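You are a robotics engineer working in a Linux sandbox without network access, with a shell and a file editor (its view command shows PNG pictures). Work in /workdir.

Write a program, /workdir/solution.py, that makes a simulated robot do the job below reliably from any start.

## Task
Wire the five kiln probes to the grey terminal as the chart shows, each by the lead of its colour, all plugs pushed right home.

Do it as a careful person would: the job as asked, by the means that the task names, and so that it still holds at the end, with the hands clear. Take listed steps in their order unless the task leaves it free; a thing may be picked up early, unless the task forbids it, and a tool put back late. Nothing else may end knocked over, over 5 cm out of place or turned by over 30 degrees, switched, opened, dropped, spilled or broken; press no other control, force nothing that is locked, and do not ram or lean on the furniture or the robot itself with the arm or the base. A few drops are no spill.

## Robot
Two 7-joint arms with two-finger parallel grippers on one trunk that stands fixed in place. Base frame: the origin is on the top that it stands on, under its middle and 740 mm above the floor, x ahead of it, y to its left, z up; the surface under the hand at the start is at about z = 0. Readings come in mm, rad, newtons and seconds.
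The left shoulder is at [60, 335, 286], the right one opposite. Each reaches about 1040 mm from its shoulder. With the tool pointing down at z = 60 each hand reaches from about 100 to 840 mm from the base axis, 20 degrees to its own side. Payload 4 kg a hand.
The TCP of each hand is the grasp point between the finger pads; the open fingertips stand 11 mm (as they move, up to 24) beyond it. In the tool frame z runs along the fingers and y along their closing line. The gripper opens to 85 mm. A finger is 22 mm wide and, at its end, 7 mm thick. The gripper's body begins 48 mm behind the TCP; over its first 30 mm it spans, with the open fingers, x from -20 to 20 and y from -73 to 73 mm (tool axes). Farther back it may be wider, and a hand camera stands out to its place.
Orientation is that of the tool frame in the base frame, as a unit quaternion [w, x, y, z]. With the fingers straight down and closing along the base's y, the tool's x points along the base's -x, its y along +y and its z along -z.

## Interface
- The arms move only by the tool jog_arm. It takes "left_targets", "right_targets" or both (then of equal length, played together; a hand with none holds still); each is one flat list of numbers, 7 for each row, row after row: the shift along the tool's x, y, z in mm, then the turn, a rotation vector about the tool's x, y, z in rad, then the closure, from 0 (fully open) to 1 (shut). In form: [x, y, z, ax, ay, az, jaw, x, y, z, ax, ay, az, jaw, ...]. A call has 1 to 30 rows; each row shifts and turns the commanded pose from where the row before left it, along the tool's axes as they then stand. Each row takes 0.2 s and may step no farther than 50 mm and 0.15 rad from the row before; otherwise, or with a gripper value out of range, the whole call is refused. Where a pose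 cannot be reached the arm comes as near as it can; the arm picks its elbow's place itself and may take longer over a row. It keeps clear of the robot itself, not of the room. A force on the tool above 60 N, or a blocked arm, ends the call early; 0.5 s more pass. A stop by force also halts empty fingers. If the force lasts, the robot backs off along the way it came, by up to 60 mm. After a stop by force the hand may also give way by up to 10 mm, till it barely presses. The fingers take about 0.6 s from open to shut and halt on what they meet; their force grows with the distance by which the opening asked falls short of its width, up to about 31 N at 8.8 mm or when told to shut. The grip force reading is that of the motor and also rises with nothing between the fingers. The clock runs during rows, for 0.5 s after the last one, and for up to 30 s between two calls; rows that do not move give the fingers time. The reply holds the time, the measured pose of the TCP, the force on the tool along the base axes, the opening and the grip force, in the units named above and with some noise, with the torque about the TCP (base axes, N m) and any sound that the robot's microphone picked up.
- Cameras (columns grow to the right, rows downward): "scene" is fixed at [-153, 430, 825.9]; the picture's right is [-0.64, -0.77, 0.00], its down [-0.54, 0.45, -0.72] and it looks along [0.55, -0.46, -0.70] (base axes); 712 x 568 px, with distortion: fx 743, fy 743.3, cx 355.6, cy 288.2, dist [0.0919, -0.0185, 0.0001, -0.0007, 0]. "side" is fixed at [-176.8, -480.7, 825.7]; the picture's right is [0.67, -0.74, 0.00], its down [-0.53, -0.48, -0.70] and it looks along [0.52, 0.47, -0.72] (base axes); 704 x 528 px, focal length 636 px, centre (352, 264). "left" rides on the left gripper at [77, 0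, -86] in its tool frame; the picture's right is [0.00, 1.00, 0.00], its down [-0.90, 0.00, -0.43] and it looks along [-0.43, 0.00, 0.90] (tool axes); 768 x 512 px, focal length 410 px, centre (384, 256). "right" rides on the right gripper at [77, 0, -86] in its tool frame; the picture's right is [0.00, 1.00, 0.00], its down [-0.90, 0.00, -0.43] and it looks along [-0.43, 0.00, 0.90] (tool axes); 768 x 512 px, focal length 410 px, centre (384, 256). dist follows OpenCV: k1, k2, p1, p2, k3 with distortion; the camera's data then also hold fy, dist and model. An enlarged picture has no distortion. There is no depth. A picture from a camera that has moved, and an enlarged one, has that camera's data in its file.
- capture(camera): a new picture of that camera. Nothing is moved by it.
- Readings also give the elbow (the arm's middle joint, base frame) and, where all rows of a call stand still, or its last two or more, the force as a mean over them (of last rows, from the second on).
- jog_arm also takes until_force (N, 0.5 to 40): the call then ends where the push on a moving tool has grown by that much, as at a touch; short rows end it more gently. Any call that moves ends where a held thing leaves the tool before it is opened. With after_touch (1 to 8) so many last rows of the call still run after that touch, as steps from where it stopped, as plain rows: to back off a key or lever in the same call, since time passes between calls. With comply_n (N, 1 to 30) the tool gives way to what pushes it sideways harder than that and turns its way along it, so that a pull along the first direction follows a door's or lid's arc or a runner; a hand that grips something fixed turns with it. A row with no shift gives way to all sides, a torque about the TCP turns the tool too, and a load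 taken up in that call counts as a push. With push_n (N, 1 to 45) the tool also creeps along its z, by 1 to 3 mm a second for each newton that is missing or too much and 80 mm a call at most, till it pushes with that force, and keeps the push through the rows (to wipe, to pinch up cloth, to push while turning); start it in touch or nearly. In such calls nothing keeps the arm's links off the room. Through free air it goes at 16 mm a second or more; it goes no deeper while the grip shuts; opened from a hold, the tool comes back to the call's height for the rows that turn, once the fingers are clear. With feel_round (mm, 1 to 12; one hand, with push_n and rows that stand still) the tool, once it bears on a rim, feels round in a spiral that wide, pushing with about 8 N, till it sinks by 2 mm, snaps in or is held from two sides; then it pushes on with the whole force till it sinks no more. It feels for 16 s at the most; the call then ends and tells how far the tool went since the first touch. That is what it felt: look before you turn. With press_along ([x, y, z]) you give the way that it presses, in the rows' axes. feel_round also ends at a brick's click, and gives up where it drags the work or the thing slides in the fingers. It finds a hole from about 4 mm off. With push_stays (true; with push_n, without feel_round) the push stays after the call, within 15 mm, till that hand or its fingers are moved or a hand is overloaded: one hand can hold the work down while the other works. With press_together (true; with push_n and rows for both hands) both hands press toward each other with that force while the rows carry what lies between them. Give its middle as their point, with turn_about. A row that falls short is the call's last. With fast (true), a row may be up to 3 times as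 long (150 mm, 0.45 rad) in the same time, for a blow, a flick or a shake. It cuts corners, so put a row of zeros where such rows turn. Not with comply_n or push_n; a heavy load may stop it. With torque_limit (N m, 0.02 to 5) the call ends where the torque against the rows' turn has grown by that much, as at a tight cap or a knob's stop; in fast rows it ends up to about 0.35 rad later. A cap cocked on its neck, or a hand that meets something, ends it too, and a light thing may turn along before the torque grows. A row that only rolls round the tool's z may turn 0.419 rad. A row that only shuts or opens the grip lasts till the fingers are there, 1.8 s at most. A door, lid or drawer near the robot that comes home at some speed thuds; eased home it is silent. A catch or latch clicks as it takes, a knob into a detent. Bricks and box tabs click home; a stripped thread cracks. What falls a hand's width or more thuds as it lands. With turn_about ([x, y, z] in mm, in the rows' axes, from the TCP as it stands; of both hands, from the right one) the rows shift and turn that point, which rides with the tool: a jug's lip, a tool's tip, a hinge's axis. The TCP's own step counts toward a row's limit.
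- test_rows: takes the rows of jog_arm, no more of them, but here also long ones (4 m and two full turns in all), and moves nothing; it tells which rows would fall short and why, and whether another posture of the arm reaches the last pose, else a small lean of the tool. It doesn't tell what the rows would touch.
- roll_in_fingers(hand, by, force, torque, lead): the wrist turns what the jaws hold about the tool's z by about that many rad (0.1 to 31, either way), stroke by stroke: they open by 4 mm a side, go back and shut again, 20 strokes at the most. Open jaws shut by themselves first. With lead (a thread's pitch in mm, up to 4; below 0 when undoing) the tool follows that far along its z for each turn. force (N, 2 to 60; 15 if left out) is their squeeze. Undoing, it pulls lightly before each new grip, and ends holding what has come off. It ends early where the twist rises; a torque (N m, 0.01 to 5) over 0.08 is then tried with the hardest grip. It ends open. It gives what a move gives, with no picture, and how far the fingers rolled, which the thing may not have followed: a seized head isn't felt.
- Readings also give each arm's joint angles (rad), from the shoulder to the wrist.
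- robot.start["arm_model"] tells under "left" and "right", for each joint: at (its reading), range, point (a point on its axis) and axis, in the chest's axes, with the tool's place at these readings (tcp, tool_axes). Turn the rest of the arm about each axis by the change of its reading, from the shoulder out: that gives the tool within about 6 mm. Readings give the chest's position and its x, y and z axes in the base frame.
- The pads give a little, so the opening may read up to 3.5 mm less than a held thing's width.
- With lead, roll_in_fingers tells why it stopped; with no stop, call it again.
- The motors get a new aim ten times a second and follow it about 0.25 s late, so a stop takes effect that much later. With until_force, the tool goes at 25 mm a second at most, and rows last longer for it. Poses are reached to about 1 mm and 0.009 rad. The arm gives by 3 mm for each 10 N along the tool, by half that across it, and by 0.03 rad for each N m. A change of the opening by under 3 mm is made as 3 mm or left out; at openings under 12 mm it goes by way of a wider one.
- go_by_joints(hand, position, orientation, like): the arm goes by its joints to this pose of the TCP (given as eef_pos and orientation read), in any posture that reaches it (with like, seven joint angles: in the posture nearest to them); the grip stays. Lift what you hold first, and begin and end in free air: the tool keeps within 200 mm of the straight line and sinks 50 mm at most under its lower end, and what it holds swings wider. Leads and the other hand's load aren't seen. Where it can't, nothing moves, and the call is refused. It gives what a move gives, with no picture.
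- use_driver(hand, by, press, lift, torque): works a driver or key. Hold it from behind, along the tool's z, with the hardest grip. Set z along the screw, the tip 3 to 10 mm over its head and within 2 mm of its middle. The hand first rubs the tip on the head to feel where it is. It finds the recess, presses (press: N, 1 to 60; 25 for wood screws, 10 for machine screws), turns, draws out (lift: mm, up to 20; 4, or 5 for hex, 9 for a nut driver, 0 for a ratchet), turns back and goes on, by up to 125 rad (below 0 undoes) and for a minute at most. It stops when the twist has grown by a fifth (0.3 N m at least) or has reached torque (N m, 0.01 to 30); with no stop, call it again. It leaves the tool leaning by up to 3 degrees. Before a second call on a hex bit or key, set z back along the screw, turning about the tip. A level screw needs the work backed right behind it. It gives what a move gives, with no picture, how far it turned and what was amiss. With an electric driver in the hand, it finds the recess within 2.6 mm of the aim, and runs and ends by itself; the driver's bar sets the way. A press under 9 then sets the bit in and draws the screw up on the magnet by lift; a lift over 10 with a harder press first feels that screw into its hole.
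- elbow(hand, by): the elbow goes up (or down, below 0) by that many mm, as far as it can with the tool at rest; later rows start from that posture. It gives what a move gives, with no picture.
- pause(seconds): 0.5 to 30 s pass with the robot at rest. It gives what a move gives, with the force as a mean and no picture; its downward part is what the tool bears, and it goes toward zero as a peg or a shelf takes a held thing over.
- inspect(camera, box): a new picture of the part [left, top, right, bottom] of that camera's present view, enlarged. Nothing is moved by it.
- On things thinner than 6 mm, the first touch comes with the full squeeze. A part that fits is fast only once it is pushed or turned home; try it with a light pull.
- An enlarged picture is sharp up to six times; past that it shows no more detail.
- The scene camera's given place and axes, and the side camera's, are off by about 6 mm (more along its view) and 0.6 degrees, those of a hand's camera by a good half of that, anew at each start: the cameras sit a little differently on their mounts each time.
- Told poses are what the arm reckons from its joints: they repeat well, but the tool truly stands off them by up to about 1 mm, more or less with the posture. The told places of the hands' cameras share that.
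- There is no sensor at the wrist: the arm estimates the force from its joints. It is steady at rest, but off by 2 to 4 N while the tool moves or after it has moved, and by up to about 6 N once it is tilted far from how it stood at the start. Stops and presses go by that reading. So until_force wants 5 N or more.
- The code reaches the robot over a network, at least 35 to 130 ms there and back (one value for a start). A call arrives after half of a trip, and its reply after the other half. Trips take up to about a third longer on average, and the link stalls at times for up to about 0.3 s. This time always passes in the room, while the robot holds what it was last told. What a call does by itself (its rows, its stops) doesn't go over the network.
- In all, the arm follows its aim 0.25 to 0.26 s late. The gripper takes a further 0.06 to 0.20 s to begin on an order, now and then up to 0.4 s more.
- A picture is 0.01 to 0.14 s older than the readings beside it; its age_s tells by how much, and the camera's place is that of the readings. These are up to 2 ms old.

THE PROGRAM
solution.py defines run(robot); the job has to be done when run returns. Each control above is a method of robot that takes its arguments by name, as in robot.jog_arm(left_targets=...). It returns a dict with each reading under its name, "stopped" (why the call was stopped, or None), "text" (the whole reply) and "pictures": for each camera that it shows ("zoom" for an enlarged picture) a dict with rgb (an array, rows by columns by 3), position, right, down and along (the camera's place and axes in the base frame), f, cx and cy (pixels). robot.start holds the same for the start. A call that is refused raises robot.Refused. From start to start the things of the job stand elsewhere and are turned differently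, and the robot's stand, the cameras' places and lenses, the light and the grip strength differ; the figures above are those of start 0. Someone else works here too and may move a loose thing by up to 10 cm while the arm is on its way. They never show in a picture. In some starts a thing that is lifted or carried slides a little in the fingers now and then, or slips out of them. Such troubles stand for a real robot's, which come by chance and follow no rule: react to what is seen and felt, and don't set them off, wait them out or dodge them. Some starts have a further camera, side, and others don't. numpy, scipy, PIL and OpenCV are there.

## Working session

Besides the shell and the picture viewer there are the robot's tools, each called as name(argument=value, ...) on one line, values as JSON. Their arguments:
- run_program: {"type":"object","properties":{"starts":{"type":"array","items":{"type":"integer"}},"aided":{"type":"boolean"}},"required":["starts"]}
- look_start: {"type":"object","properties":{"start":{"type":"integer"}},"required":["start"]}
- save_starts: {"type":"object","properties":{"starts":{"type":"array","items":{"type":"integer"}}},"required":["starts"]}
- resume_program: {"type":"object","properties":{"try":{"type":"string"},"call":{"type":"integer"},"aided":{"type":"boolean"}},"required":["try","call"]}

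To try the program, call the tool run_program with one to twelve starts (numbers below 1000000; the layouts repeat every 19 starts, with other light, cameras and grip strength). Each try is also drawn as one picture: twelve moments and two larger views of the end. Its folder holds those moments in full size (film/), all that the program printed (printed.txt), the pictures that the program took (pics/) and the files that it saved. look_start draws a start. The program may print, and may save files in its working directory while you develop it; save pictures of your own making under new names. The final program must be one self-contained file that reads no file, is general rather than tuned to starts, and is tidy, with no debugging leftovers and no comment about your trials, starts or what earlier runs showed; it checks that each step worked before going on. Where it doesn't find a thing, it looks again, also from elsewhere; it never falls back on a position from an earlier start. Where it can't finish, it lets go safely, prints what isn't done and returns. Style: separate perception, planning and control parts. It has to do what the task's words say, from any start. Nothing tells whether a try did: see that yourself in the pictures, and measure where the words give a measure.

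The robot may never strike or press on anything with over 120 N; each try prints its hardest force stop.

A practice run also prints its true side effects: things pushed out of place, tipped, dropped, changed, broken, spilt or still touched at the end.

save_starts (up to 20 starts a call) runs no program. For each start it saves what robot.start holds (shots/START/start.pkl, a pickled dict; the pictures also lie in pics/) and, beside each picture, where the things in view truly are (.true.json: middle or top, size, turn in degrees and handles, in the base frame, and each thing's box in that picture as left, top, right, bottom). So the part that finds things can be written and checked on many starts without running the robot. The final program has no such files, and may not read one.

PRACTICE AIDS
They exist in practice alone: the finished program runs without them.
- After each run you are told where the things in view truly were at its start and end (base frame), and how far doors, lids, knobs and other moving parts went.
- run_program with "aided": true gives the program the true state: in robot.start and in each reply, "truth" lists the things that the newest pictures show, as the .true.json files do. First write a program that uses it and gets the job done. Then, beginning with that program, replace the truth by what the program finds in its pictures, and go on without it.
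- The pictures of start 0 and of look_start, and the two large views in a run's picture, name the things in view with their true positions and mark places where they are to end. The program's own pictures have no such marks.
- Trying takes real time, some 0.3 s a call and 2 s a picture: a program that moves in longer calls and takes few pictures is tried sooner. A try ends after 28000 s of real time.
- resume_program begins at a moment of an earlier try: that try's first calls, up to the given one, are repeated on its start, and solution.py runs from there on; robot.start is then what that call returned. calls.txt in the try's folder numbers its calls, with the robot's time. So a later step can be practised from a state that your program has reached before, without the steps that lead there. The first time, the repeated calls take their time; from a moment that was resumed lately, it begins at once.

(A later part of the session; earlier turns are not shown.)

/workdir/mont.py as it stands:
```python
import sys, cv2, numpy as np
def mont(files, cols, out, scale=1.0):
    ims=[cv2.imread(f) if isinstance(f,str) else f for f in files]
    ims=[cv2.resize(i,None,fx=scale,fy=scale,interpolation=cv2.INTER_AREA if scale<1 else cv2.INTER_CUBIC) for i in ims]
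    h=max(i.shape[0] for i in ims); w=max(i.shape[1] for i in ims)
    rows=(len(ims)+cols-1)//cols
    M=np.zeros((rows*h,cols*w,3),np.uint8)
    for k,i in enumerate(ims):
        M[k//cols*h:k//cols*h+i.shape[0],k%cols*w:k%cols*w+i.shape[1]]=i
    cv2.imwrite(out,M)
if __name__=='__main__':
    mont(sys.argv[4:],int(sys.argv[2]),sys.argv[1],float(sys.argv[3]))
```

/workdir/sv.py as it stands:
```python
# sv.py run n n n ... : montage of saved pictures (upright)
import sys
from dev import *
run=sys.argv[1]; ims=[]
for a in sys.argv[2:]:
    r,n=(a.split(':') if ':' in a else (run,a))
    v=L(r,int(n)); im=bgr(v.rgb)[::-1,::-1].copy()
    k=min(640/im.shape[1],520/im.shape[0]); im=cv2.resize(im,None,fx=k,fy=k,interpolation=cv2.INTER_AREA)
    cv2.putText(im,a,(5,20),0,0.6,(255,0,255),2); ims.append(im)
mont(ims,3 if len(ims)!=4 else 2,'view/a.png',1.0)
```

```bash
cd /workdir && cat src/c_sockets.py src/f_held.py; cat devhooks.py; cat show.sh; cat steps.py; cat kin.py t12.py
```

```text
# ---------------------------------------------------------------------------
# Perception: sockets and their labels
# ---------------------------------------------------------------------------

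@dataclass(eq=False)
class Socket:
    """A socket in a face that looks at the robot. The chart gives it a colour."""
    xy: np.ndarray
    label: np.ndarray
    on_terminal: bool
    colour: str = ""
    filled: bool = False


def socket_contrast(view, places):
    """How much darker a socket-sized spot on an upright face is than all round it."""
    blur = max(0.5, 0.5 * view.focal / distance(view.origin, places.reshape(-1, 3).mean(axis=0)))
    shade = np.log(cv2.GaussianBlur(view.rgb.mean(axis=2), (0, 0), blur) + 12)
    turns = np.linspace(0, 2 * np.pi, 8, endpoint=False)
    circle = np.stack([0 * turns, np.cos(turns), np.sin(turns)], axis=-1)
    inside = np.mean([lookup(shade, view.project(places + 2.0 * step)) for step in circle], axis=0)
    outside = np.min([lookup(shade, view.project(places + 6.0 * step)) for step in circle], axis=0)
    return np.where(view.frames(places, margin=12 * blur), outside - inside, 0.0)


def socket_level(low, high, cell):
    return at_height(mesh(low, high, cell), SOCKET_HEIGHT)


def find_terminal(view):
    """The middle one of five evenly spaced sockets in a row, or None."""
    places = socket_level((260, -450), (620, 450), 1.0)
    contrast = socket_contrast(view, places)
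    nearby = ndimage.maximum_filter(contrast, size=(7, 5))
    weakest = np.min([np.roll(nearby, int(k * SOCKET_PITCH), axis=1) for k in range(-2, 3)], axis=0)
    score = np.minimum(contrast, weakest) + 0.1 * contrast
    best = np.unravel_index(np.argmax(score), score.shape)
    return places[best][:2] if score[best] > 0.45 else None


def socket_spots(view, low, high):
    """The centre and the contrast of each socket-like spot in a stretch of the faces."""
    places = socket_level(low, high, 0.5)
    contrast = socket_contrast(view, places)
    spots = []
    for peak in np.argwhere((contrast > 0.25) & (contrast == ndimage.maximum_filter(contrast, size=81))):
        best = contrast[tuple(peak)]
        core = (contrast > 0.7 * best) & (distance(places, places[tuple(peak)]) < 5)
        spots.append((places[core][:, :2].mean(axis=0), float(best)))
    return spots


def find_sockets(view, terminal, low, high):
    """The labelled sockets in a stretch of the row that the terminal stands in."""
    sockets = []
    for xy, contrast in socket_spots(view, (terminal[0] - 12, low), (terminal[0] + 12, high)):
        on_terminal = abs(xy[1] - terminal[1]) < 2.5 * SOCKET_PITCH
        height, aside = np.moveaxis(mesh((-31.5, -22.5), (-8.0, 22.5), 0.25), -1, 0)
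        patch = np.stack([xy[0] + 0 * aside, xy[1] - aside, SOCKET_HEIGHT - height], axis=-1)
        if contrast > 0.5 and view.shows(patch).all():
            label = lettering(view.sample(patch).mean(axis=-1), dark=on_terminal)
            if label is not None:
                sockets.append(Socket(xy, label, on_terminal))
    return sockets


def lettering(patch, dark):
    """The writing on a plain patch, cut to its outline and scaled to one size, or None."""
    ink = cv2.GaussianBlur(-patch if dark else patch, (0, 0), 1.0)
    middle = ink[:, ink.shape[1] // 5:-ink.shape[1] // 5]
    ground, full = np.percentile(middle, (30, 97))
    parts, _ = ndimage.label(ink > (ground + full) / 2)
    letters = [k + 1 for k, (rows, columns) in enumerate(ndimage.find_objects(parts))
               if 0.35 < (rows.stop - rows.start) / len(ink) < 0.97
               and 0.2 < (rows.stop + rows.start) / 2 / len(ink) < 0.8
               and columns.stop - columns.start > 0.12 * len(ink)]
    if not letters or full - ground < 20:
        return None
    mask = np.isin(parts, letters)
    box = ndimage.find_objects(mask.astype(int))[0]
    shape = cv2.GaussianBlur(cv2.resize(mask[box].astype(np.float32), (48, 32), interpolation=cv2.INTER_AREA),
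                             (0, 0), 1.2)
    shape -= shape.mean()
    return shape.ravel() / (np.linalg.norm(shape) + 1e-6)


class Row:
    """The terminal and the probes, which stand side by side."""

    def __init__(self, sockets):
        self.sockets = sockets
        self.face = float(np.median([socket.xy[0] for socket in sockets]))
        self.ends = (min(socket.xy[1] for socket in sockets) - 45, max(socket.xy[1] for socket in sockets) + 45)

    def of(self, colour):
        return [socket for socket in self.sockets if socket.colour == colour]

    def filled(self):
        return [socket for socket in self.sockets if socket.filled]

    def empty(self):
        return [socket for socket in self.sockets if not socket.filled]

    def hides(self, view, points):
        """Whether the cases or the plugs in them hide these points of the table."""
        level = view.through(points, SOCKET_HEIGHT)
        hidden = (view.through(points, 0.0)[..., 0] > self.face - 4) | (level[..., 0] > self.face - 4)
        for socket in self.filled():
            hidden |= (level[..., 0] > self.face - 50) & (np.abs(level[..., 1] - socket.xy[1]) < 16)
        return hidden


# ---------------------------------------------------------------------------
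# Perception: the plug in the hand
# ---------------------------------------------------------------------------

@dataclass
class Hold:
    """How a plug sits in the pads: its shoulder ahead of and below the TCP, and its pin's rise."""
    ahead: float
    below: float
    rise: float = 0.0
    support: float = 0.0


def held_points(holds, points):
    """The tool-frame places of points given along, beside and above a held plug's shoulder."""
    forward, upward = np.moveaxis(place(points[:, ::2], holds[..., :2] * (1, -1), holds[..., 2]), -1, 0)
    return np.stack([-forward, np.broadcast_to(points[:, 1], forward.shape), -upward], axis=-1)


def plug_outline():
    """Pieces of the edges that a held plug shows to the camera behind it."""
    def arc(along, radius, first, last, count=9):
        turns = np.radians(np.linspace(first, last, count))
        return np.stack([along + 0 * turns, radius * np.sin(turns), radius * np.cos(turns)], axis=-1)

    tip = PIN_LENGTH - PIN_RADIUS
    turns = np.radians(np.linspace(-80, 80, 11))
    nose = np.stack([0.7 * np.cos(turns), np.sin(turns), 0.7 * np.cos(turns)], axis=-1) * PIN_RADIUS + (tip, 0, 0)
    rear, neck = -BARREL_LENGTH, -BARREL_LENGTH - SLEEVE_LENGTH
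    lines = [nose, arc(0, BARREL_RADIUS, -60, 60, 13), arc(rear, BARREL_RADIUS, -135, 135, 19)]
    for side in SIDES.values():
        lines.append(np.linspace((9, side * PIN_RADIUS, 0), (tip, side * PIN_RADIUS, 0), 5))
        lines.append(np.linspace((rear - 4, side * 3.6, 0), (neck, side * 3.0, 0), 4))
    return line_pieces(*lines)


def find_hold(view, expected):
    """Fits the plug's outline to an enlarged picture of the pads."""
    starts, ends = plug_outline()
    usual = np.array([expected.ahead, expected.below, expected.rise])

    def rating(edges, holds):
        strain = (((holds - usual) / (8, 2.2, 0.3)) ** 2).sum(axis=-1)
        return edges.support(held_points(holds, starts), held_points(holds, ends)) - 0.05 * np.sqrt(strain + 0.1)

    rough, sharp = Edges(view, 3.0), Edges(view, 1.5)
    trials = usual + grid(np.arange(-14, 12.1, 0.5), np.arange(-5, 5.1, 1.0), np.radians(np.arange(-15, 30.1, 1.5)))
    seeds = trials[np.argsort(-rating(rough, trials))[:40:8]]
    best, support = max((climb(lambda hold: rating(sharp, hold), seed, [0.4, 0.4, 0.01]) for seed in seeds),
                        key=lambda result: result[1])
    return Hold(*best, support)




# ======================= development hooks =======================
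import time as _time, pickle as _pickle, builtins as _b
_log = open("log.txt", "w")
_T0 = _time.time()
_state = {"t": 0.0, "n": 0, "truth": None}
def log(*a):
    _log.write(f"[{_state['t']:6.1f} {_time.time()-_T0:5.0f}] " + " ".join(np.array2string(x, precision=2, suppress_small=True, max_line_width=200) if isinstance(x, np.ndarray) else str(x) for x in a) + "\n"); _log.flush()
class Spy:
    def __init__(s, robot):
        s._r = robot; s.start = robot.start; s.Refused = robot.Refused; s.calls = 0; s.hands = {}
    def __getattr__(s, name):
        f = getattr(s._r, name)
        def g(**kw):
            try: r = f(**kw)
            except s.Refused as e:
                log("REFUSED", name, e); raise
            s.calls += 1
            if r.get("time_s") is not None: _state["t"] = r["time_s"]
            if r.get("truth") is not None: _state["truth"] = r["truth"]
            if name in ("capture", "inspect"):
                _state["n"] += 1
                p = list(r["pictures"].values())[0]
                h = s.hands.get(kw["camera"])
                d = {k: v for k, v in p.items() if k != "rgb"}
                d["png"] = cv2.imencode(".png", p["rgb"][..., ::-1])[1].tobytes()
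                _pickle.dump({"pic": d, "hand": kw["camera"], "truth": r.get("truth"), "mount": h and vars(h.mount), "opening": h and h.opening}, open(f"p{_state['n']:03d}.pkl", "wb"))
                log(f"#{s.calls} PIC p{_state['n']:03d}", name, kw)
            elif name == "test_rows":
                if "fall short" in r["text"] or not _state.setdefault("tr", []):
                    _state.setdefault("tr", []).append(1)
                if "fall short" in r["text"] or _state["tr"] == [1] and not _state["tr"].append(1): log(f"#{s.calls} test_rows", r["text"][:200].replace("\n", " "))
            else:
                hs = [h for h in ("left", "right") if h + "_targets" in kw or kw.get("hand") == h]
                o = {k: v for k, v in kw.items() if not k.endswith("_targets") and name == "jog_arm"}
                extra = [l for l in r["text"].split("\n") if "heard" in l or "felt" in l or "short" in l]
                for h in hs:
                    ax = axes_of(r[h + "_orientation"]); yaw = bearing(ax[:, 1]) - np.pi / 2
                    log(f"#{s.calls}  ", name[:3], h[0], len(kw.get(h + "_targets", [])) // 7, o or "", r[h + "_eef_pos"], "yaw %.1f pitch %.1f" % (np.degrees(wrap(yaw)), np.degrees(np.arctan2(ax[:2, 2] @ heading(yaw), -ax[2, 2]))), "F", r[h + "_force"], "op", r[h + "_opening"], r[h + "_grasp_force"], "q", np.array(r[h + "_joint angles"]), (r["stopped"] or "")[:60].replace("the force on the tool changed", "force"), [e for e in extra if h in e or "hand" not in e] or "")
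            return r
        return g
_hand_init = Hand.__init__
def _init(self, robot, name):
    _hand_init(self, robot, name); robot.hands[name] = self
Hand.__init__ = _init
def _true_rel(hand, colour=None):
    T = [t for t in (_state["truth"] or []) if t["name"].endswith("plug") and (colour is None or t["name"].startswith(colour))]
    if not T: return ""
    t = min(T, key=lambda t: distance(hand.tcp, t["centre"]))
    return f"TRUE {t['name']} {t['centre']} rel {(hand.axes.T @ (t['centre'] - hand.tcp)).round(1)} tilt {t['tilt']}"
_make = Job.make
def _m(self, step, tables, plugs):
    log("STEP", step.hand, step.plug.colour, step.grip.name, "at", step.plug.xy.round(), "yaw %.0f turn %.0f pitch %.0f aside %.0f" % (*np.degrees([step.plug.yaw, step.turn, step.pitch]), step.aside), "->", step.socket and step.socket.xy.round(), "cost %.2f risk %.2f p%03d" % (step.cost, step.risk, _state["n"]), "| seen", " ".join(f"{p.colour}({p.xy[0]:.0f},{p.xy[1]:.0f},{np.degrees(p.yaw):.0f};{p.score:.1f})" for p in plugs))
    _make(self, step, tables, plugs)
Job.make = _m
_lc = Job.look_closely
def _l(self, hand, step):
    s = _lc(self, hand, step)
    if s: log("CLOSE", s.plug.xy, "yaw %.0f score %.2f" % (np.degrees(s.plug.yaw), s.plug.score), _true_rel(hand, s.plug.colour))
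    else: log("CLOSE none", f"p{_state['n']:03d}", " ".join(f"{p.colour}({p.xy[0]:.0f},{p.xy[1]:.0f},{np.degrees(p.yaw):.0f};{p.score:.1f})" for c in COLOURS for p in self.close_looks[-1].plugs(c)))
    return s
Job.look_closely = _l
_fh = find_hold
def find_hold(view, expected):
    h = _fh(view, expected); log("HOLD %.1f %.1f %.1f sup %.2f prior %.1f %.1f p%03d" % (h.ahead, h.below, np.degrees(h.rise), h.support, expected.ahead, expected.below, _state["n"])); return h
_lu = line_up
def line_up(hand, socket, e):
    m, h = _lu(hand, socket, e); log("MOUTH", m, "was", socket.xy, _true_rel(hand, socket.colour)); return m, h
_fp = free_place
def free_place(*a):
    p = _fp(*a); log("PLACE", p.xy, "yaw %.0f" % np.degrees(p.yaw)); return p
_be = barrel_ends
def barrel_ends(view, sockets, face):
    e = _be(view, sockets, face); log("CHECK", f"p{_state['n']:03d}", [(s.colour, float(e.get(s, -1))) for s in sockets]); return e
_ri = Row.__init__
def _r(self, sockets):
    _ri(self, sockets); log("ROW", self.face, [(s.colour, *s.xy.round(1).tolist()) for s in sockets])
Row.__init__ = _r
def print(*a): log("PRINT", *a); _b.print(*a)
_run = run
def run(robot):
    try: _run(Spy(robot))
    except Exception:
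        import traceback; log(traceback.format_exc()); raise
#!/bin/bash
# show.sh run [width]
grep -E 'STEP|CLOSE none|PRINT|PLACE|CHECK|REFUSED|Traceback|Error|NOTE|passed' runs/$1/log.txt | sed -E 's/\| seen.*//; s/^\[ *([0-9]+)\.[0-9] +[0-9]+\]/\1/; s/turn 0 pitch 0 aside 0 //; s/STEP //; s/-> None //' | cut -c1-${2:-130}
echo "short: jog $(grep -E 'jog' runs/$1/log.txt | grep -c -E 'short|out of reach') test $(grep -c 'test_rows.*short' runs/$1/log.txt)"
# steps.py RUN first last : top views of the table before each step
import sys,re
from dev import *
run=sys.argv[1]; a,b=int(sys.argv[2]),int(sys.argv[3])
txt=open(f'runs/{run}/log.txt').read().split('\n')
face=[float(l.split('ROW')[1].split()[0]) for l in txt if ' ROW ' in l][0]
pics={}
S=[];recent=[]
for l in txt:
    m=re.search(r"PIC p(\d+) capture \{'camera': '(\w+)'",l)
    if m: recent.append(int(m[1]))
    if ' CLOSE' in l or ' HOLD' in l or ' ROW ' in l: recent=[]
    if ' STEP ' in l: S.append([l,recent[:2],[]]); recent=[]
    elif S and re.search('CLOSE none|PLACE|PRINT',l): S[-1][2].append(l[15:])
ims=[];cell=1.5
for k,(l,ns,ex) in enumerate(S):
    if not a<=k<=b or len(ns)<2: continue
    pts=at_height(mesh((40,-480),(face+20,480),cell),7.5)
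    vl,vr=(L(run,n) for n in ns)
    w=(pts[...,1]>0)[...,None]
    im=bgr(np.where(w,vl.sample(pts),vr.sample(pts)))[::-1,::-1].copy()
    P=lambda q:(int((480-q[1])/cell),int((face+20-q[0])/cell))
    m=re.search(r'STEP (\w+) (\w+) (\w+) at \[([^\]]*)\].*-> (\[[^\]]*\]|None) cost (\S+)',l)
    xy=np.array(m[4].split(),float); cv2.circle(im,P(xy),14,(255,0,255),1)
    to=None
    if m[5]!='None': to=np.array(m[5][1:-1].split(),float)
    for e in ex:
        if e.startswith('PLACE'): to=np.array(re.search(r'\[(.*)\]',e)[1].split(),float)
    if to is not None: cv2.arrowedLine(im,P(xy),P(to),(255,0,255),1,cv2.LINE_AA,tipLength=0.05)
    t=f"{k} t{l[1:7].strip()} {m[1][0]} {m[2]} {m[3]} {m[6]} "+" ".join('none' if 'none' in e else e.split(':')[-1][:22] for e in ex if not e.startswith('PLACE'))
    cv2.putText(im,t,(4,im.shape[0]-6),0,0.5,(0,0,0),3); cv2.putText(im,t,(4,im.shape[0]-6),0,0.5,(255,255,255),1)
    ims.append(im)
mont(ims,3,'view/a.png',1.0); print(len(S),'steps')
import numpy as np
from scipy.spatial.transform import Rotation
from scipy import optimize
class Arm:
    def __init__(s,m,chest=(0,0,286)):
        s.q0=np.array(m['at']); s.p=np.array(m['point'])+chest; s.a=np.array(m['axis']); s.a/=np.linalg.norm(s.a,axis=1)[:,None]
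        s.tcp=np.array(m['tcp'])+chest; s.R=np.array(m['tool_axes']).T; s.lim=np.array(m['range'])
    def fk(s,q):
        R=np.eye(3); t=np.zeros(3); P=[];A=[]
        for k in range(7):
            P.append(R@s.p[k]+t); A.append(R@s.a[k])
            r=Rotation.from_rotvec(s.a[k]*(q[k]-s.q0[k])).as_matrix()
            t=R@(s.p[k]-r@s.p[k])+t; R=R@r
        return R@s.tcp+t,R@s.R,np.array(P),np.array(A)
    def jac(s,q):
        p,R,P,A=s.fk(q); return np.vstack([np.cross(A,p-P).T/1000,A.T])
    def swing(s,q,side):
        p,R,P,A=s.fk(q); S,E,W=P[1],P[3],P[5]
        u=(W-S)/np.linalg.norm(W-S); out=np.cross([0,0,1],u)*side; out/=np.linalg.norm(out); top=np.cross(u,out)*side
        return np.degrees(np.arctan2((E-S)@out,(E-S)@top))
    def ik(s,pos,Rg,swing,side,q):
        def f(q):
            p,R,_,_=s.fk(q); return np.r_[(p-pos)/300,Rotation.from_matrix(R@Rg.T).as_rotvec(),np.radians(s.swing(q,side)-swing)]
        r=optimize.least_squares(f,q); return r.x,r.cost
from dev import *
from kin import Arm
np.set_printoptions(precision=2,suppress=True,linewidth=200)
st=pickle.load(open('shots/0/start.pkl','rb')); A=Arm(st['arm_model']['left']); m=start_mount(0,'left')[0]
q0=np.array(EASY_JOINTS)
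def show(x,y,z,p,yaw=0):
    out=[]
    for sw in (0,15,30):
        q,c=A.ik(np.array([x,y,z],float),tool_axes(yaw,np.radians(p)),sw,1,q0); out.append(f"q2 {q[1]:.2f} q6 {q[5]:.2f}")
    R=tool_axes(0,np.radians(p)); o=np.array([x,y,z])+R@m.told; ax=m.axes@R.T
    hit=lambda d:o[0]+d[0]*(7.5-o[2])/d[2]
    near=hit(ax[2]-ax[1]*256/410); tip=np.array([x,y,z])+R@[11,0,11]; far=hit(tip-o)
    print((x,y,z,p),' | '.join(out),'cam',o.round(),'sees x %.0f..%.0f'%(near,far))
print(A.swing(np.array([-0.4,0.55,-1.31,1.24,0.18,2.03,2.26]),1),A.swing(np.array([0.2,0.28,-0.14,1.26,-0.12,2.03,2.76]),1),A.swing(q0,1))
for f in (360,410,460):
    print(f)
    for b,y,z,p in ((25,200,420,-26),(20,200,380,-24),(10,200,360,-24),(20,200,350,-27),(40,200,380,-22),(0,290,330,-35),(30,290,290,-35),(60,110,330,-12),(-20,190,300,-20),(-55,120,300,-20)): show(f-b,y,z,p)
show(500,460,380,0,1.0); show(420,220,330,-10);show(380,200,350,0)
```

```bash
cd /workdir && cat t5.py t9.py t7.py dev.py; ls runs; nproc
```

```text
from dev import *
def log(*a): print(*a)
for r in RUNS7:
    f,ty=FACE7[r]
    S=[Socket(np.array([f,ty+y],float),None,abs(y)<130,c) for c,y in (('red',347),('yellow',273),('green',198),('blue',-321),('black',-217),('red',50),('yellow',0),('green',100),('blue',-50),('black',-100))]
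    row=Row(S); t=time.time()
    tables=[TableMap(L(r,n),(30,-650),(f,650),1.0,row.hides) for n in (3,4)]
    plugs=[p for c in COLOURS for p in distinct([p for tb in tables for p in tb.plugs(c)])[:2]]
    t1=time.time(); steps=sorted(plug_steps(plugs,row,Counter()),key=lambda s:s.cost); t2=time.time()
    print(r,len(plugs),len(steps),round(t1-t,2),round(t2-t1,2))
    seen=set()
    for s in steps:
        if id(s.plug) in seen: continue
        seen.add(id(s.plug))
        pl='' if s.socket else free_place(s,s.plug.at(s.grip.slide),tables,plugs,row)
        if len(seen)<3 or not s.socket: print('    ',len(seen),s.hand,s.plug.colour,s.grip.name,s.plug.xy.round(),np.degrees([s.turn,s.pitch]),s.aside,s.socket and s.socket.xy,round(s.cost,2),pl and (pl.xy.round(),round(np.degrees(pl.yaw))))
    if len(seen)<10: print('   NO STEP',[(p.colour,p.xy) for p in plugs if id(p) not in seen])
# validate plug finding against truth, survey pictures (run 007: n=3,4; 008: all survey-like)
import sys
from dev import *
FACE={**FACE7,'008_start0':(460,0),'008_start22':(410,50),'008_start23':(460,-100),'008_start31':(360,50)}
def rowfor(r,truth):
    f,ty=FACE[r]
    S=[Socket(np.array([f,ty+y],float),None,abs(y)<130,c) for c,y in (('red',347),('yellow',273),('green',198),('blue',-321),('black',-217),('red',50),('yellow',0),('green',100),('blue',-50),('black',-100))]
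    for col,c,d in tplugs(truth):
        if c[2]>40 and c[0]>f-15:
            for s in S:
                if s.colour==col and abs(s.xy[1]-c[1])<10: s.filled=True
    return Row(S)
bad=0;tot=0;miss=0;ghost=0;errs=[]
for r in FACE:
    for f in sorted(glob.glob(f'runs/{r}/p*.pkl')):
        d=pickle.load(open(f,'rb'))
        if d['pic']['f']>500 or not d['truth']: continue
        v=load(f); n=int(f[-7:-4])
        if n<3: continue
        close=v.tcp[2]<160
        look=v.axes[2]
        if not close and (look[0]>0.55 or v.tcp[0]>FACE[r][0]+5): continue
        if r.startswith('008') and not close and n%3: continue
        row=rowfor(r,v.truth)
        if close:
            mid=v.through(v.from_tool([0,0,20]),7.5)[:2]*0+ (v.tcp+v.tool[:,2]*(v.tcp[2]-7.5)/-v.tool[2,2])[:2]
            T=TableMap(v,mid-100,mid+100,0.5,row.hides)
        else: T=TableMap(v,(30,-700),(row.face,700),1.0,row.hides)
        tp=[t for t in tplugs(v.truth) if t[1][2]<30]
        for c in COLOURS:
            for p in T.plugs(c):
                if close and distance(p.middle,mid)>40: continue
                cands=[t for t in tp if t[0]==c]
                t=min(cands,key=lambda t:distance(t[1][:2],p.middle)) if cands else None
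                if t is None or distance(t[1][:2],p.middle)>25:
                    ghost+=1; print('ghost',r,n,close,c,p.middle.round(),round(p.score,2)); continue
                tot+=1
                e=distance(p.at(-5),t[1][:2])
                flipped=(t[1][:2]-p.middle)@heading(p.yaw)<0
                if flipped: bad+=1; print('FLIP',r,n,close,c,p.middle.round(),round(p.score,2),'true',t[1])
                else:
                    errs.append((close,e))
                    if e>(3 if close else 8): print('off',r,n,close,c,p.middle.round(),round(p.score,2),round(e,1))
E=np.array(errs)
print(tot,'flips',bad,'ghosts',ghost,'close err',np.percentile(E[E[:,0]==1,1],[50,90,100]),'survey',np.percentile(E[E[:,0]==0,1],[50,90,100]))
import sys
from dev import *
PAL=np.array([(0,0,255),(0,220,220),(0,200,0),(255,80,0),(160,160,160)],np.float32)
def showmap(v,mid,half=60,cell=0.5,k=1.5):
    T=TableMap(v,mid-100,mid+100,cell)
    pts=at_height(mesh(mid-100,mid+100,cell),7.5)
    a=bgr(v.sample(pts)); b=np.clip(np.stack([T.shares[c] for c in COLOURS],-1)@PAL,0,255).astype(np.uint8)
    P=[p for c in COLOURS for p in T.plugs(c)]
    for p in P:
        q=place(np.array([(0,7.5),(0,-7.5),(-30,-7.5),(-30,7.5),(0,7.5),(0,0),(30,0)]),p.xy,p.yaw)
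        for im in (a,b): cv2.polylines(im,[((q-T.low)/cell*16)[:,::-1].astype(np.int32)],False,(255,0,255),1,cv2.LINE_AA,4)
        print('  ',p.colour,p.xy.round(1),round(np.degrees(p.yaw)),round(p.score,2),'cover %.2f'%p.cover(-32,-2))
    c=int((100-half)/cell); return cv2.resize(np.hstack([a[c:-c,c:-c][::-1,::-1],b[c:-c,c:-c][::-1,::-1]]),None,fx=k,fy=k)
if __name__=='__main__':
    ims=[]
    for r,n,m in (('008_start23',12,(340,-315)),('008_start23',29,(440,-271)),('008_start23',63,(338,-320)),('008_start23',66,(342,-320)),('008_start22',27,(266,-9)),('008_start0',20,(425,220))):
        print(r,n); ims.append(showmap(L(r,n),np.array(m,float)))
    mont(ims,2,'view/a.png')
import pickle, glob, json, time
import numpy as np, cv2
from mont import mont
exec(''.join(open(f).read() for f in sorted(glob.glob('/workdir/src/[a-y]_*.py'))))
def start_mount(s,h):
    st=pickle.load(open(f'/workdir/shots/{s}/start.pkl','rb'))
    return Mount(st['pictures'][h],np.array(st[h+'_eef_pos']),axes_of(st[h+'_orientation'])),st
def pic(f):
    return list(pickle.load(open(f,'rb'))['pictures'].values())[0]
def bgr(a): return np.clip(a,0,255).astype(np.uint8)[...,::-1].copy()
def load(f):
    d=pickle.load(open(f,'rb')); p=dict(d['pic']); p['rgb']=cv2.imdecode(np.frombuffer(p['png'],np.uint8),1)[...,::-1]
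    m=Mount.__new__(Mount); m.__dict__.update(d['mount'])
    v=View(p,m,d['opening']); v.truth=d['truth']; v.hand=d['hand']; v.opening=d['opening']; v.mount=m; v.pic=p
    return v
def L(run,n): return load(f'/workdir/runs/{run}/p{n:03d}.pkl')

def tplugs(T):
    out=[]
    for t in T:
        if t['name'].endswith('plug'):
            lead=[l for l in T if l['name']==t['name'].replace('plug','lead')]
            c=np.array(t['centre'],float)
            if lead:
                e=min(lead[0]['corners'],key=lambda q:np.linalg.norm(c-q)); d=(c-e)[:2]
            else: d=np.array([0,np.sign(c[1])])
            y=np.radians(t['yaw']+90); d=heading(y)*np.sign(heading(y)@d)
            out.append((t['name'].split()[0],c,d))
    return out
RUNS7=sorted(r.split('/')[-1] for r in glob.glob('/workdir/runs/007_*'))
FACE7=dict(zip(RUNS7,[(460,100),(410,50),(460,-100),(460,0),(460,0),(460,-100),(360,50),(410,-50),(460,50),(460,-100)]))
002_start0
003_start0
004_start0
005_start0
005_start12
005_start18
005_start2
006_start1
006_start3
006_start4
006_start5
006_start7
006_start8
007_start21
007_start22
007_start23
007_start25
007_start28
007_start30
007_start31
007_start32
007_start33
007_start37
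008_start0
008_start22
008_start23
008_start31
009_start0
009_start22
009_start23
010_start0
010_start21
010_start22
010_start23
010_start28
010_start31
2
```

```bash
cd /workdir && for s in 31 21; do echo == $s; ./show.sh 010_start$s 110; done; grep -n -E '#(54[5-9]|55[0-9]|56[0-9]|57[0-2]) ' runs/010_start31/log.txt | sed -E 's/ q \[[^]]*\]//' | cut -c1-190
```

```text
== 31
18 right red ends at [ 236. -321.] yaw -88 turn 90 pitch -20 aside 0 cost 0.35 risk 0.00 p011 
29 PLACE [ 265.47 -144.72] yaw -90
40 right red barrel at [ 259. -145.] yaw -126 -> [357. 101.] cost -1.73 risk 0.00 p014 
46 CLOSE none p015 red(259,-150,-128;1.0) yellow(220,-81,-72;1.0) black(227,-109,-89;0.5) black(344,-167,-85;0
50 right yellow barrel at [219. -75.] yaw -72 -> [357.  51.] cost 0.62 risk 0.19 p017 
55 CLOSE none p018 yellow(221,-82,-73;1.0) black(206,-91,-84;0.5)
58 left black ends at [ 342. -162.] yaw -85 turn -90 pitch -20 aside 0 cost 0.66 risk 0.00 p020 
72 PLACE [146.79 -62.38] yaw -85
90 right red barrel at [ 252. -167.] yaw -132 -> [357. 101.] cost -1.26 risk 0.00 p023 
127 left red ends at [255. 285.] yaw 76 turn -90 pitch -20 aside 0 cost -1.47 risk 0.00 p027 
138 PLACE [166.77  74.64] yaw 74
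148 right black barrel at [117. -80.] yaw -138 -> [ 360. -163.] cost 0.91 risk 0.01 p030 
200 left black ends at [308. 282.] yaw 79 turn -90 pitch 0 aside 0 cost -1.81 risk 0.00 p034 
211 PLACE [232.55 115.99] yaw 81
220 left red barrel at [123.  98.] yaw 109 -> [358. 401.] cost -0.92 risk 0.19 p037 
265 right yellow barrel at [217. -75.] yaw -73 -> [357.  51.] cost 1.07 risk 0.18 p041 
298 left yellow ends at [197. 447.] yaw 89 turn -90 pitch -20 aside 0 cost 0.66 risk 0.00 p045 
309 PLACE [273.69 533.48] yaw 140
320 left yellow barrel at [271. 525.] yaw 113 -> [358. 326.] cost -3.56 risk 0.00 p048 
363 left black barrel at [334. 215.] yaw 17 -> [359. -47.] cost -3.68 risk 0.00 p052 
366 CLOSE none p053 black(334,215,19;0.9)
370 right black neck at [334. 215.] yaw 19 cost 0.92 risk 1.45 p055 
374 CLOSE none p056 black(337,215,21;0.9)
377 right green barrel at [ 207. -122.] yaw -121 -> [357. 151.] cost 2.43 risk 0.00 p058 
411 right green neck at [213. 365.] yaw 104 turn 180 pitch 0 aside 0 cost 1.69 risk 0.35 p062 
422 PLACE [203.65 100.79] yaw 104
433 right green ends at [178. 193.] yaw 55 turn -90 pitch 0 aside 0 cost 1.54 risk 0.00 p065 
443 PLACE [210.24  91.01] yaw 55
453 right green ends at [183. 154.] yaw 48 turn -90 pitch 0 aside 0 cost 2.21 risk 0.00 p068 
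463 PLACE [199.88  83.59] yaw 48
474 left green barrel at [201. 109.] yaw 14 -> [358. 251.] cost 0.76 risk 0.05 p071 
500 left blue ends at [132. 278.] yaw 77 turn -90 pitch -40 aside 0 cost 2.87 risk 0.00 p075 
511 PLACE [208.53  98.14] yaw 78
521 left blue barrel at [225. 111.] yaw 54 -> [359.   4.] cost 0.92 risk 0.49 p078 
562 left blue ends at [ 119. -293.] yaw -54 turn 90 pitch -40 aside 0 cost 5.46 risk 4.00 p082 
574 PLACE [ 178.75 -251.61] yaw -3
575 PRINT The blue plug needs another try: the arm didn't get there.
590 left blue ends at [ 123. -289.] yaw -57 turn 90 pitch -40 aside 0 cost 3.63 risk 0.00 p085 
601 PLACE [ 182.97 -249.25] yaw -7
602 PRINT The blue plug needs another try: the arm didn't get there.
615 left blue cable at [  70. -161.] yaw 100 cost 6.66 risk 0.00 p088 
622 PRINT The blue plug needs another try: the arm didn't get there.
627 left blue ends at [ 139. -284.] yaw -48 turn 90 pitch -40 aside 0 cost 6.57 risk 0.76 p091 
641 PLACE [ 198.64 -243.35] yaw 2
653 left blue barrel at [ 197. -260.] yaw -36 turn 180 pitch 0 aside 0 cost 3.05 risk 0.00 p094 
666 PLACE [ 197.99 -198.11] yaw -11
678 left blue barrel at [ 198. -193.] yaw -11 -> [ 360. -268.] cost -0.48 risk 0.00 p097 
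723 left black cable at [281.  -8.] yaw 60 cost 7.41 risk 0.00 p101 
748 left black cable at [266.  10.] yaw 45 cost 7.20 risk 0.05 p104 
751 CLOSE none p105 
754 right black cable at [244. -11.] yaw -135 cost 7.43 risk 0.04 p107 
779 #556   jog l 22  [336.7, 207.9, 419.1] yaw 1.4 pitch -24.8 F [-0.5, -1.1, 0.6] op 85.1 0.0 q [ 0.31  0.26 
779 #556   jog r 22  [248.0, -64.6, 186.2] yaw -96.6 pitch -6.5 F [8.9, 7.2, -21.5] op 19.2 2.8 q [ 0.28  0.22
782 #558   jog r 14  [261.2, -74.7, 189.4] yaw -84.1 pitch -8.0 F [5.8, 8.8, -20.5] op 21.8 2.4 q [ 0.09  0.24
788 #562   jog l 13  [352.2, 272.4, 346.8] yaw -0.0 pitch -33.6 F [-1.0, -2.2, 1.7] op 85.1 0.0 q [ 0.15  0.39
788 #562   jog r 13  [264.8, -97.2, 181.0] yaw -70.9 pitch -9.6 F [2.3, 10.0, -21.5] op 77.0 0.1 q [-0.11  0.3
793 #564   jog r 11  [273.2, -119.0, 175.7] yaw -59.0 pitch -11.7 F [2.9, 16.8, -26.1] op 78.8 0.0 q [-0.23  0
798 #567   jog l 9  [330.7, 208.7, 328.8] yaw -0.0 pitch -24.7 F [-1.1, -1.4, 1.3] op 85.1 0.4 q [ 0.18  0.28 
798 #567   jog r 9  [274.0, -113.0, 178.7] yaw -47.7 pitch -10.9 F [2.1, 7.5, -17.4] op 79.5 0.0 q [-0.16  0.4
804 right black pin at [272. 162.] yaw -171 turn 180 pitch 0 aside 0 cost 5.03 risk 5.44 p114 
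808 CLOSE none p115 
817 right black cable at [261. 111.] yaw -65 cost 6.88 risk 0.00 p121 
822 CLOSE none p122 black(322,161,6;0.9)
831 right black cable at [261. 111.] yaw -65 cost 7.33 risk 0.00 p128 
836 CLOSE none p129 black(322,163,11;0.8)
844 left black cable at [247. 138.] yaw 120 cost 7.35 risk 0.00 p135 
872 left black barrel at [219.  89.] yaw 12 -> [359. -47.] cost -0.89 risk 0.00 p138 
913 CHECK p141 [('red', 28.5), ('yellow', 29.5), ('green', 28.5), ('red', 28.5), ('green', 28.0)]
913 CHECK p142 [('blue', 27.5), ('black', 27.0), ('yellow', 28.0), ('blue', 28.0), ('black', 27.0)]
913 PRINT All five probes are wired.
short: jog 6 test 46
== 21
34 right red ends at [ 422. -280.] yaw -87 turn 90 pitch 0 aside 0 cost -0.08 risk 0.00 p011 
47 PLACE [ 344.61 -279.17] yaw -88
59 left black ends at [421. 367.] yaw 85 turn -90 pitch 0 aside 0 cost -0.07 risk 0.00 p014 
71 PLACE [348.51 410.03] yaw 86
82 right red barrel at [ 346. -284.] yaw -93 -> [458. 151.] cost -1.66 risk 0.00 p017 
114 left red ends at [370. 281.] yaw 104 turn -90 pitch 0 aside 0 cost -0.71 risk 0.00 p021 
124 PLACE [306.75 203.38] yaw 105
126 PRINT The red plug needs another try: the arm didn't get there.
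133 left black barrel at [345. 423.] yaw 95 -> [462.   0.] cost 0.34 risk 0.00 p024 
177 right black barrel at [ 348. -107.] yaw -110 -> [ 463. -115.] cost -1.48 risk 0.00 p028 
208 left red barrel at [307. 160.] yaw 110 -> [456. 450.] cost 0.09 risk 1.45 p032 
257 left yellow barrel at [327. 402.] yaw 84 -> [456. 376.] cost 0.46 risk 0.00 p036 
303 right green barrel at [ 303. -190.] yaw -90 -> [458. 201.] cost 0.47 risk 0.00 p040 
339 left green ends at [278. 410.] yaw 88 turn -90 pitch -20 aside 0 cost 0.73 risk 0.00 p044 
350 PLACE [341.69 437.57] yaw 88
362 left green barrel at [348. 447.] yaw 69 -> [457. 301.] cost -3.44 risk 0.02 p047 
407 left blue ends at [253. 322.] yaw 81 turn -90 pitch -20 aside 0 cost 2.62 risk 0.00 p051 
418 PLACE [301.05 185.55] yaw 82
432 left blue barrel at [318. 183.] yaw 37 -> [461.  50.] cost 0.87 risk 0.41 p054 
476 left blue barrel at [ 231. -258.] yaw -52 turn 180 pitch 0 aside 0 cost 1.09 risk 0.00 p058 
488 PLACE [ 296.09 -152.62] yaw -52
500 right blue barrel at [ 296. -151.] yaw -44 -> [ 463. -221.] cost -1.13 risk 0.15 p061 
536 left yellow cable at [351. 189.] yaw 105 cost 7.64 risk 0.00 p065 
547 PRINT The yellow plug needs another try: the fingers missed it.
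554 right yellow cable at [382.  71.] yaw -70 cost 7.85 risk 1.15 p068 
558 CLOSE none p069 black(382,130,97;0.7)
563 right yellow cable at [382.  69.] yaw -70 cost 8.09 risk 0.96 p071 
568 CLOSE none p072 black(383,129,97;0.7)
574 right yellow cable at [385.  84.] yaw -70 cost 8.79 risk 1.06 p074 
604 right yellow ends at [397. -24.] yaw -73 turn -90 pitch -20 aside -5 cost 0.85 risk 1.95 p077 
610 CLOSE none p078 yellow(394,-24,-74;1.0)
618 left yellow ends at [394. -24.] yaw -74 turn -90 pitch -20 aside 0 cost 2.91 risk 4.00 p080 
634 PLACE [260.15  -9.96] yaw -73
648 right yellow barrel at [262. -16.] yaw -90 -> [459. 101.] cost -1.15 risk 0.06 p083 
698 CHECK p086 [('red', 31.5), ('yellow', 31.5), ('green', 30.0), ('red', 30.0), ('green', 30.0)]
698 CHECK p087 [('blue', 27.0), ('black', 27.0), ('yellow', 27.5), ('blue', 27.0), ('black', 27.0)]
698 PRINT All five probes are wired.
short: jog 66 test 0
697:[ 759.7  1415] #546   jog l 18  [500.2, 459.8, 379.1] yaw 57.2 pitch -0.0 F [-0.7, -0.2, 0.3] op 85.1 0.1  
698:[ 759.7  1415] #546   jog r 18  [255.7, -0.7, 129.4] yaw -135.3 pitch 0.1 F [-0.7, 0.2, 0.6] op 85.1 0.0  
699:[ 759.7  1417] #547 PIC p108 capture {'camera': 'right'}
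701:[ 761.4  1419] #548   jog r 4  [249.2, -11.4, 41.8] yaw -139.9 pitch -0.0 F [0.1, 0.2, -0.3] op 17.8 0.1  
702:[ 763.3  1422] #549   jog r 5 {'until_force': 6} [248.8, -10.2, 24.5] yaw -140.0 pitch -0.2 F [-0.1, 0.4, 0.2] op 17.8 0.1 stopped in row 5 (right hand): force 
703:[ 764.1  1423] #550   jog r 1  [248.5, -11.1, 25.8] yaw -140.0 pitch -0.2 F [-0.2, 0.7, -0.9] op 17.8 0.0  
704:[ 765.1  1426] #551   jog r 1  [248.7, -10.9, 25.8] yaw -140.0 pitch -0.2 F [0.2, 0.8, -0.7] op 3.0 24.6  
705:[ 766.6  1432] #552   jog r 5  [249.5, -10.4, 131.3] yaw -139.9 pitch -0.0 F [1.2, -0.1, -1.1] op 3.0 24.4  
706:[ 770.7  1447] #553   jog r 30 {'until_force': 6} [200.4, -12.8, 93.2] yaw -139.9 pitch 0.4 F [3.4, -3.8, -1.4] op 3.0 24.5 stopped in row 17 (right hand): the force on the tool change 
707:[ 774.4  1458] #554   jog r 16 {'until_force': 6} [200.1, -12.4, 32.0] yaw -139.9 pitch 0.4 F [3.2, -4.5, 1.4] op 3.0 24.5  
708:[ 775.9  1463] #555   jog r 1  [200.0, -12.1, 31.7] yaw -139.9 pitch 0.6 F [-0.8, -0.4, 0.6] op 18.1 0.1  
709:[ 779.5  1473] #556   jog l 22  [336.7, 207.9, 419.1] yaw 1.4 pitch -24.8 F [-0.5, -1.1, 0.6] op 85.1 0.0 stopped in row 10 (right hand): the force on the tool passed 
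710:[ 779.5  1473] #556   jog r 22  [248.0, -64.6, 186.2] yaw -96.6 pitch -6.5 F [8.9, 7.2, -21.5] op 19.2 2.8 stopped in row 10 (right hand): the force on the tool passed 
711:[ 780.4  1475] #557   jog l 1  [332.7, 199.9, 420.3] yaw 0.1 pitch -25.9 F [-0.3, 0.2, 1.3] op 85.1 0.2  
712:[ 782.8  1481] #558   jog r 14  [261.2, -74.7, 189.4] yaw -84.1 pitch -8.0 F [5.8, 8.8, -20.5] op 21.8 2.4 stopped in row 4 (right hand): the force on the tool passed  
713:[ 785.6  1487] #559   jog l 1  [332.7, 200.1, 420.5] yaw 0.1 pitch -25.8 F [-0.1, 0.2, 1.4] op 85.1 0.0  
714:[ 785.6  1487] #559   jog r 1  [261.2, -72.8, 180.0] yaw -83.6 pitch -7.4 F [0.6, 3.6, -10.0] op 83.6 0.1  
715:[ 785.6  1488] #560 PIC p109 capture {'camera': 'left'}
716:[ 785.6  1490] #561 PIC p110 capture {'camera': 'right'}
717:[ 788.9  1497] #562   jog l 13  [352.2, 272.4, 346.8] yaw -0.0 pitch -33.6 F [-1.0, -2.2, 1.7] op 85.1 0.0 stopped in row 4 (right hand): the force on the tool passed  
718:[ 788.9  1497] #562   jog r 13  [264.8, -97.2, 181.0] yaw -70.9 pitch -9.6 F [2.3, 10.0, -21.5] op 77.0 0.1 stopped in row 4 (right hand): the force on the tool passed  
719:[ 789.7  1499] #563   jog l 1  [358.1, 290.4, 330.2] yaw 0.1 pitch -34.8 F [-0.2, -2.1, 2.7] op 85.1 0.1  
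720:[ 793.7  1507] #564   jog r 11  [273.2, -119.0, 175.7] yaw -59.0 pitch -11.7 F [2.9, 16.8, -26.1] op 78.8 0.0 stopped in row 4 (right hand): the force on the tool passed  
721:[ 793.7  1509] #565 PIC p111 capture {'camera': 'left'}
722:[ 793.7  1511] #566 PIC p112 capture {'camera': 'right'}
723:[ 798.4  1520] #567   jog l 9  [330.7, 208.7, 328.8] yaw -0.0 pitch -24.7 F [-1.1, -1.4, 1.3] op 85.1 0.4 stopped in row 4 (right hand): the force on the tool passed  
724:[ 798.4  1520] #567   jog r 9  [274.0, -113.0, 178.7] yaw -47.7 pitch -10.9 F [2.1, 7.5, -17.4] op 79.5 0.0 stopped in row 4 (right hand): the force on the tool passed  
725:[ 800.4  1525] #568   jog l 3  [298.2, 110.6, 330.6] yaw 0.2 pitch -12.1 F [0.2, -1.7, -0.5] op 85.1 0.0  
726:[ 804.0  1531] #569   jog r 8  [295.8, -116.0, 334.7] yaw -0.8 pitch -10.8 F [0.3, -0.4, -1.1] op 85.1 0.1  
727:[ 804.0  1532] #570 PIC p113 capture {'camera': 'left'}
728:[ 804.0  1534] #571 PIC p114 capture {'camera': 'right'}
```

```bash
cd /workdir && sed -n '552,558p' runs/010_start31/calls.txt | cut -c1-160; python3 sv.py 010_start31 110 112; ls runs/010_start31 | grep -v pkl
```

```text
552 766.6 s jog_arm
553 770.7 s jog_arm
554 774.4 s jog_arm
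555 775.9 s jog_arm
556 779.5 s jog_arm
557 780.4 s jog_arm
558 782.8 s jog_arm
calls.txt
film
film.png
log.txt
pics
printed.txt
solution.py
```

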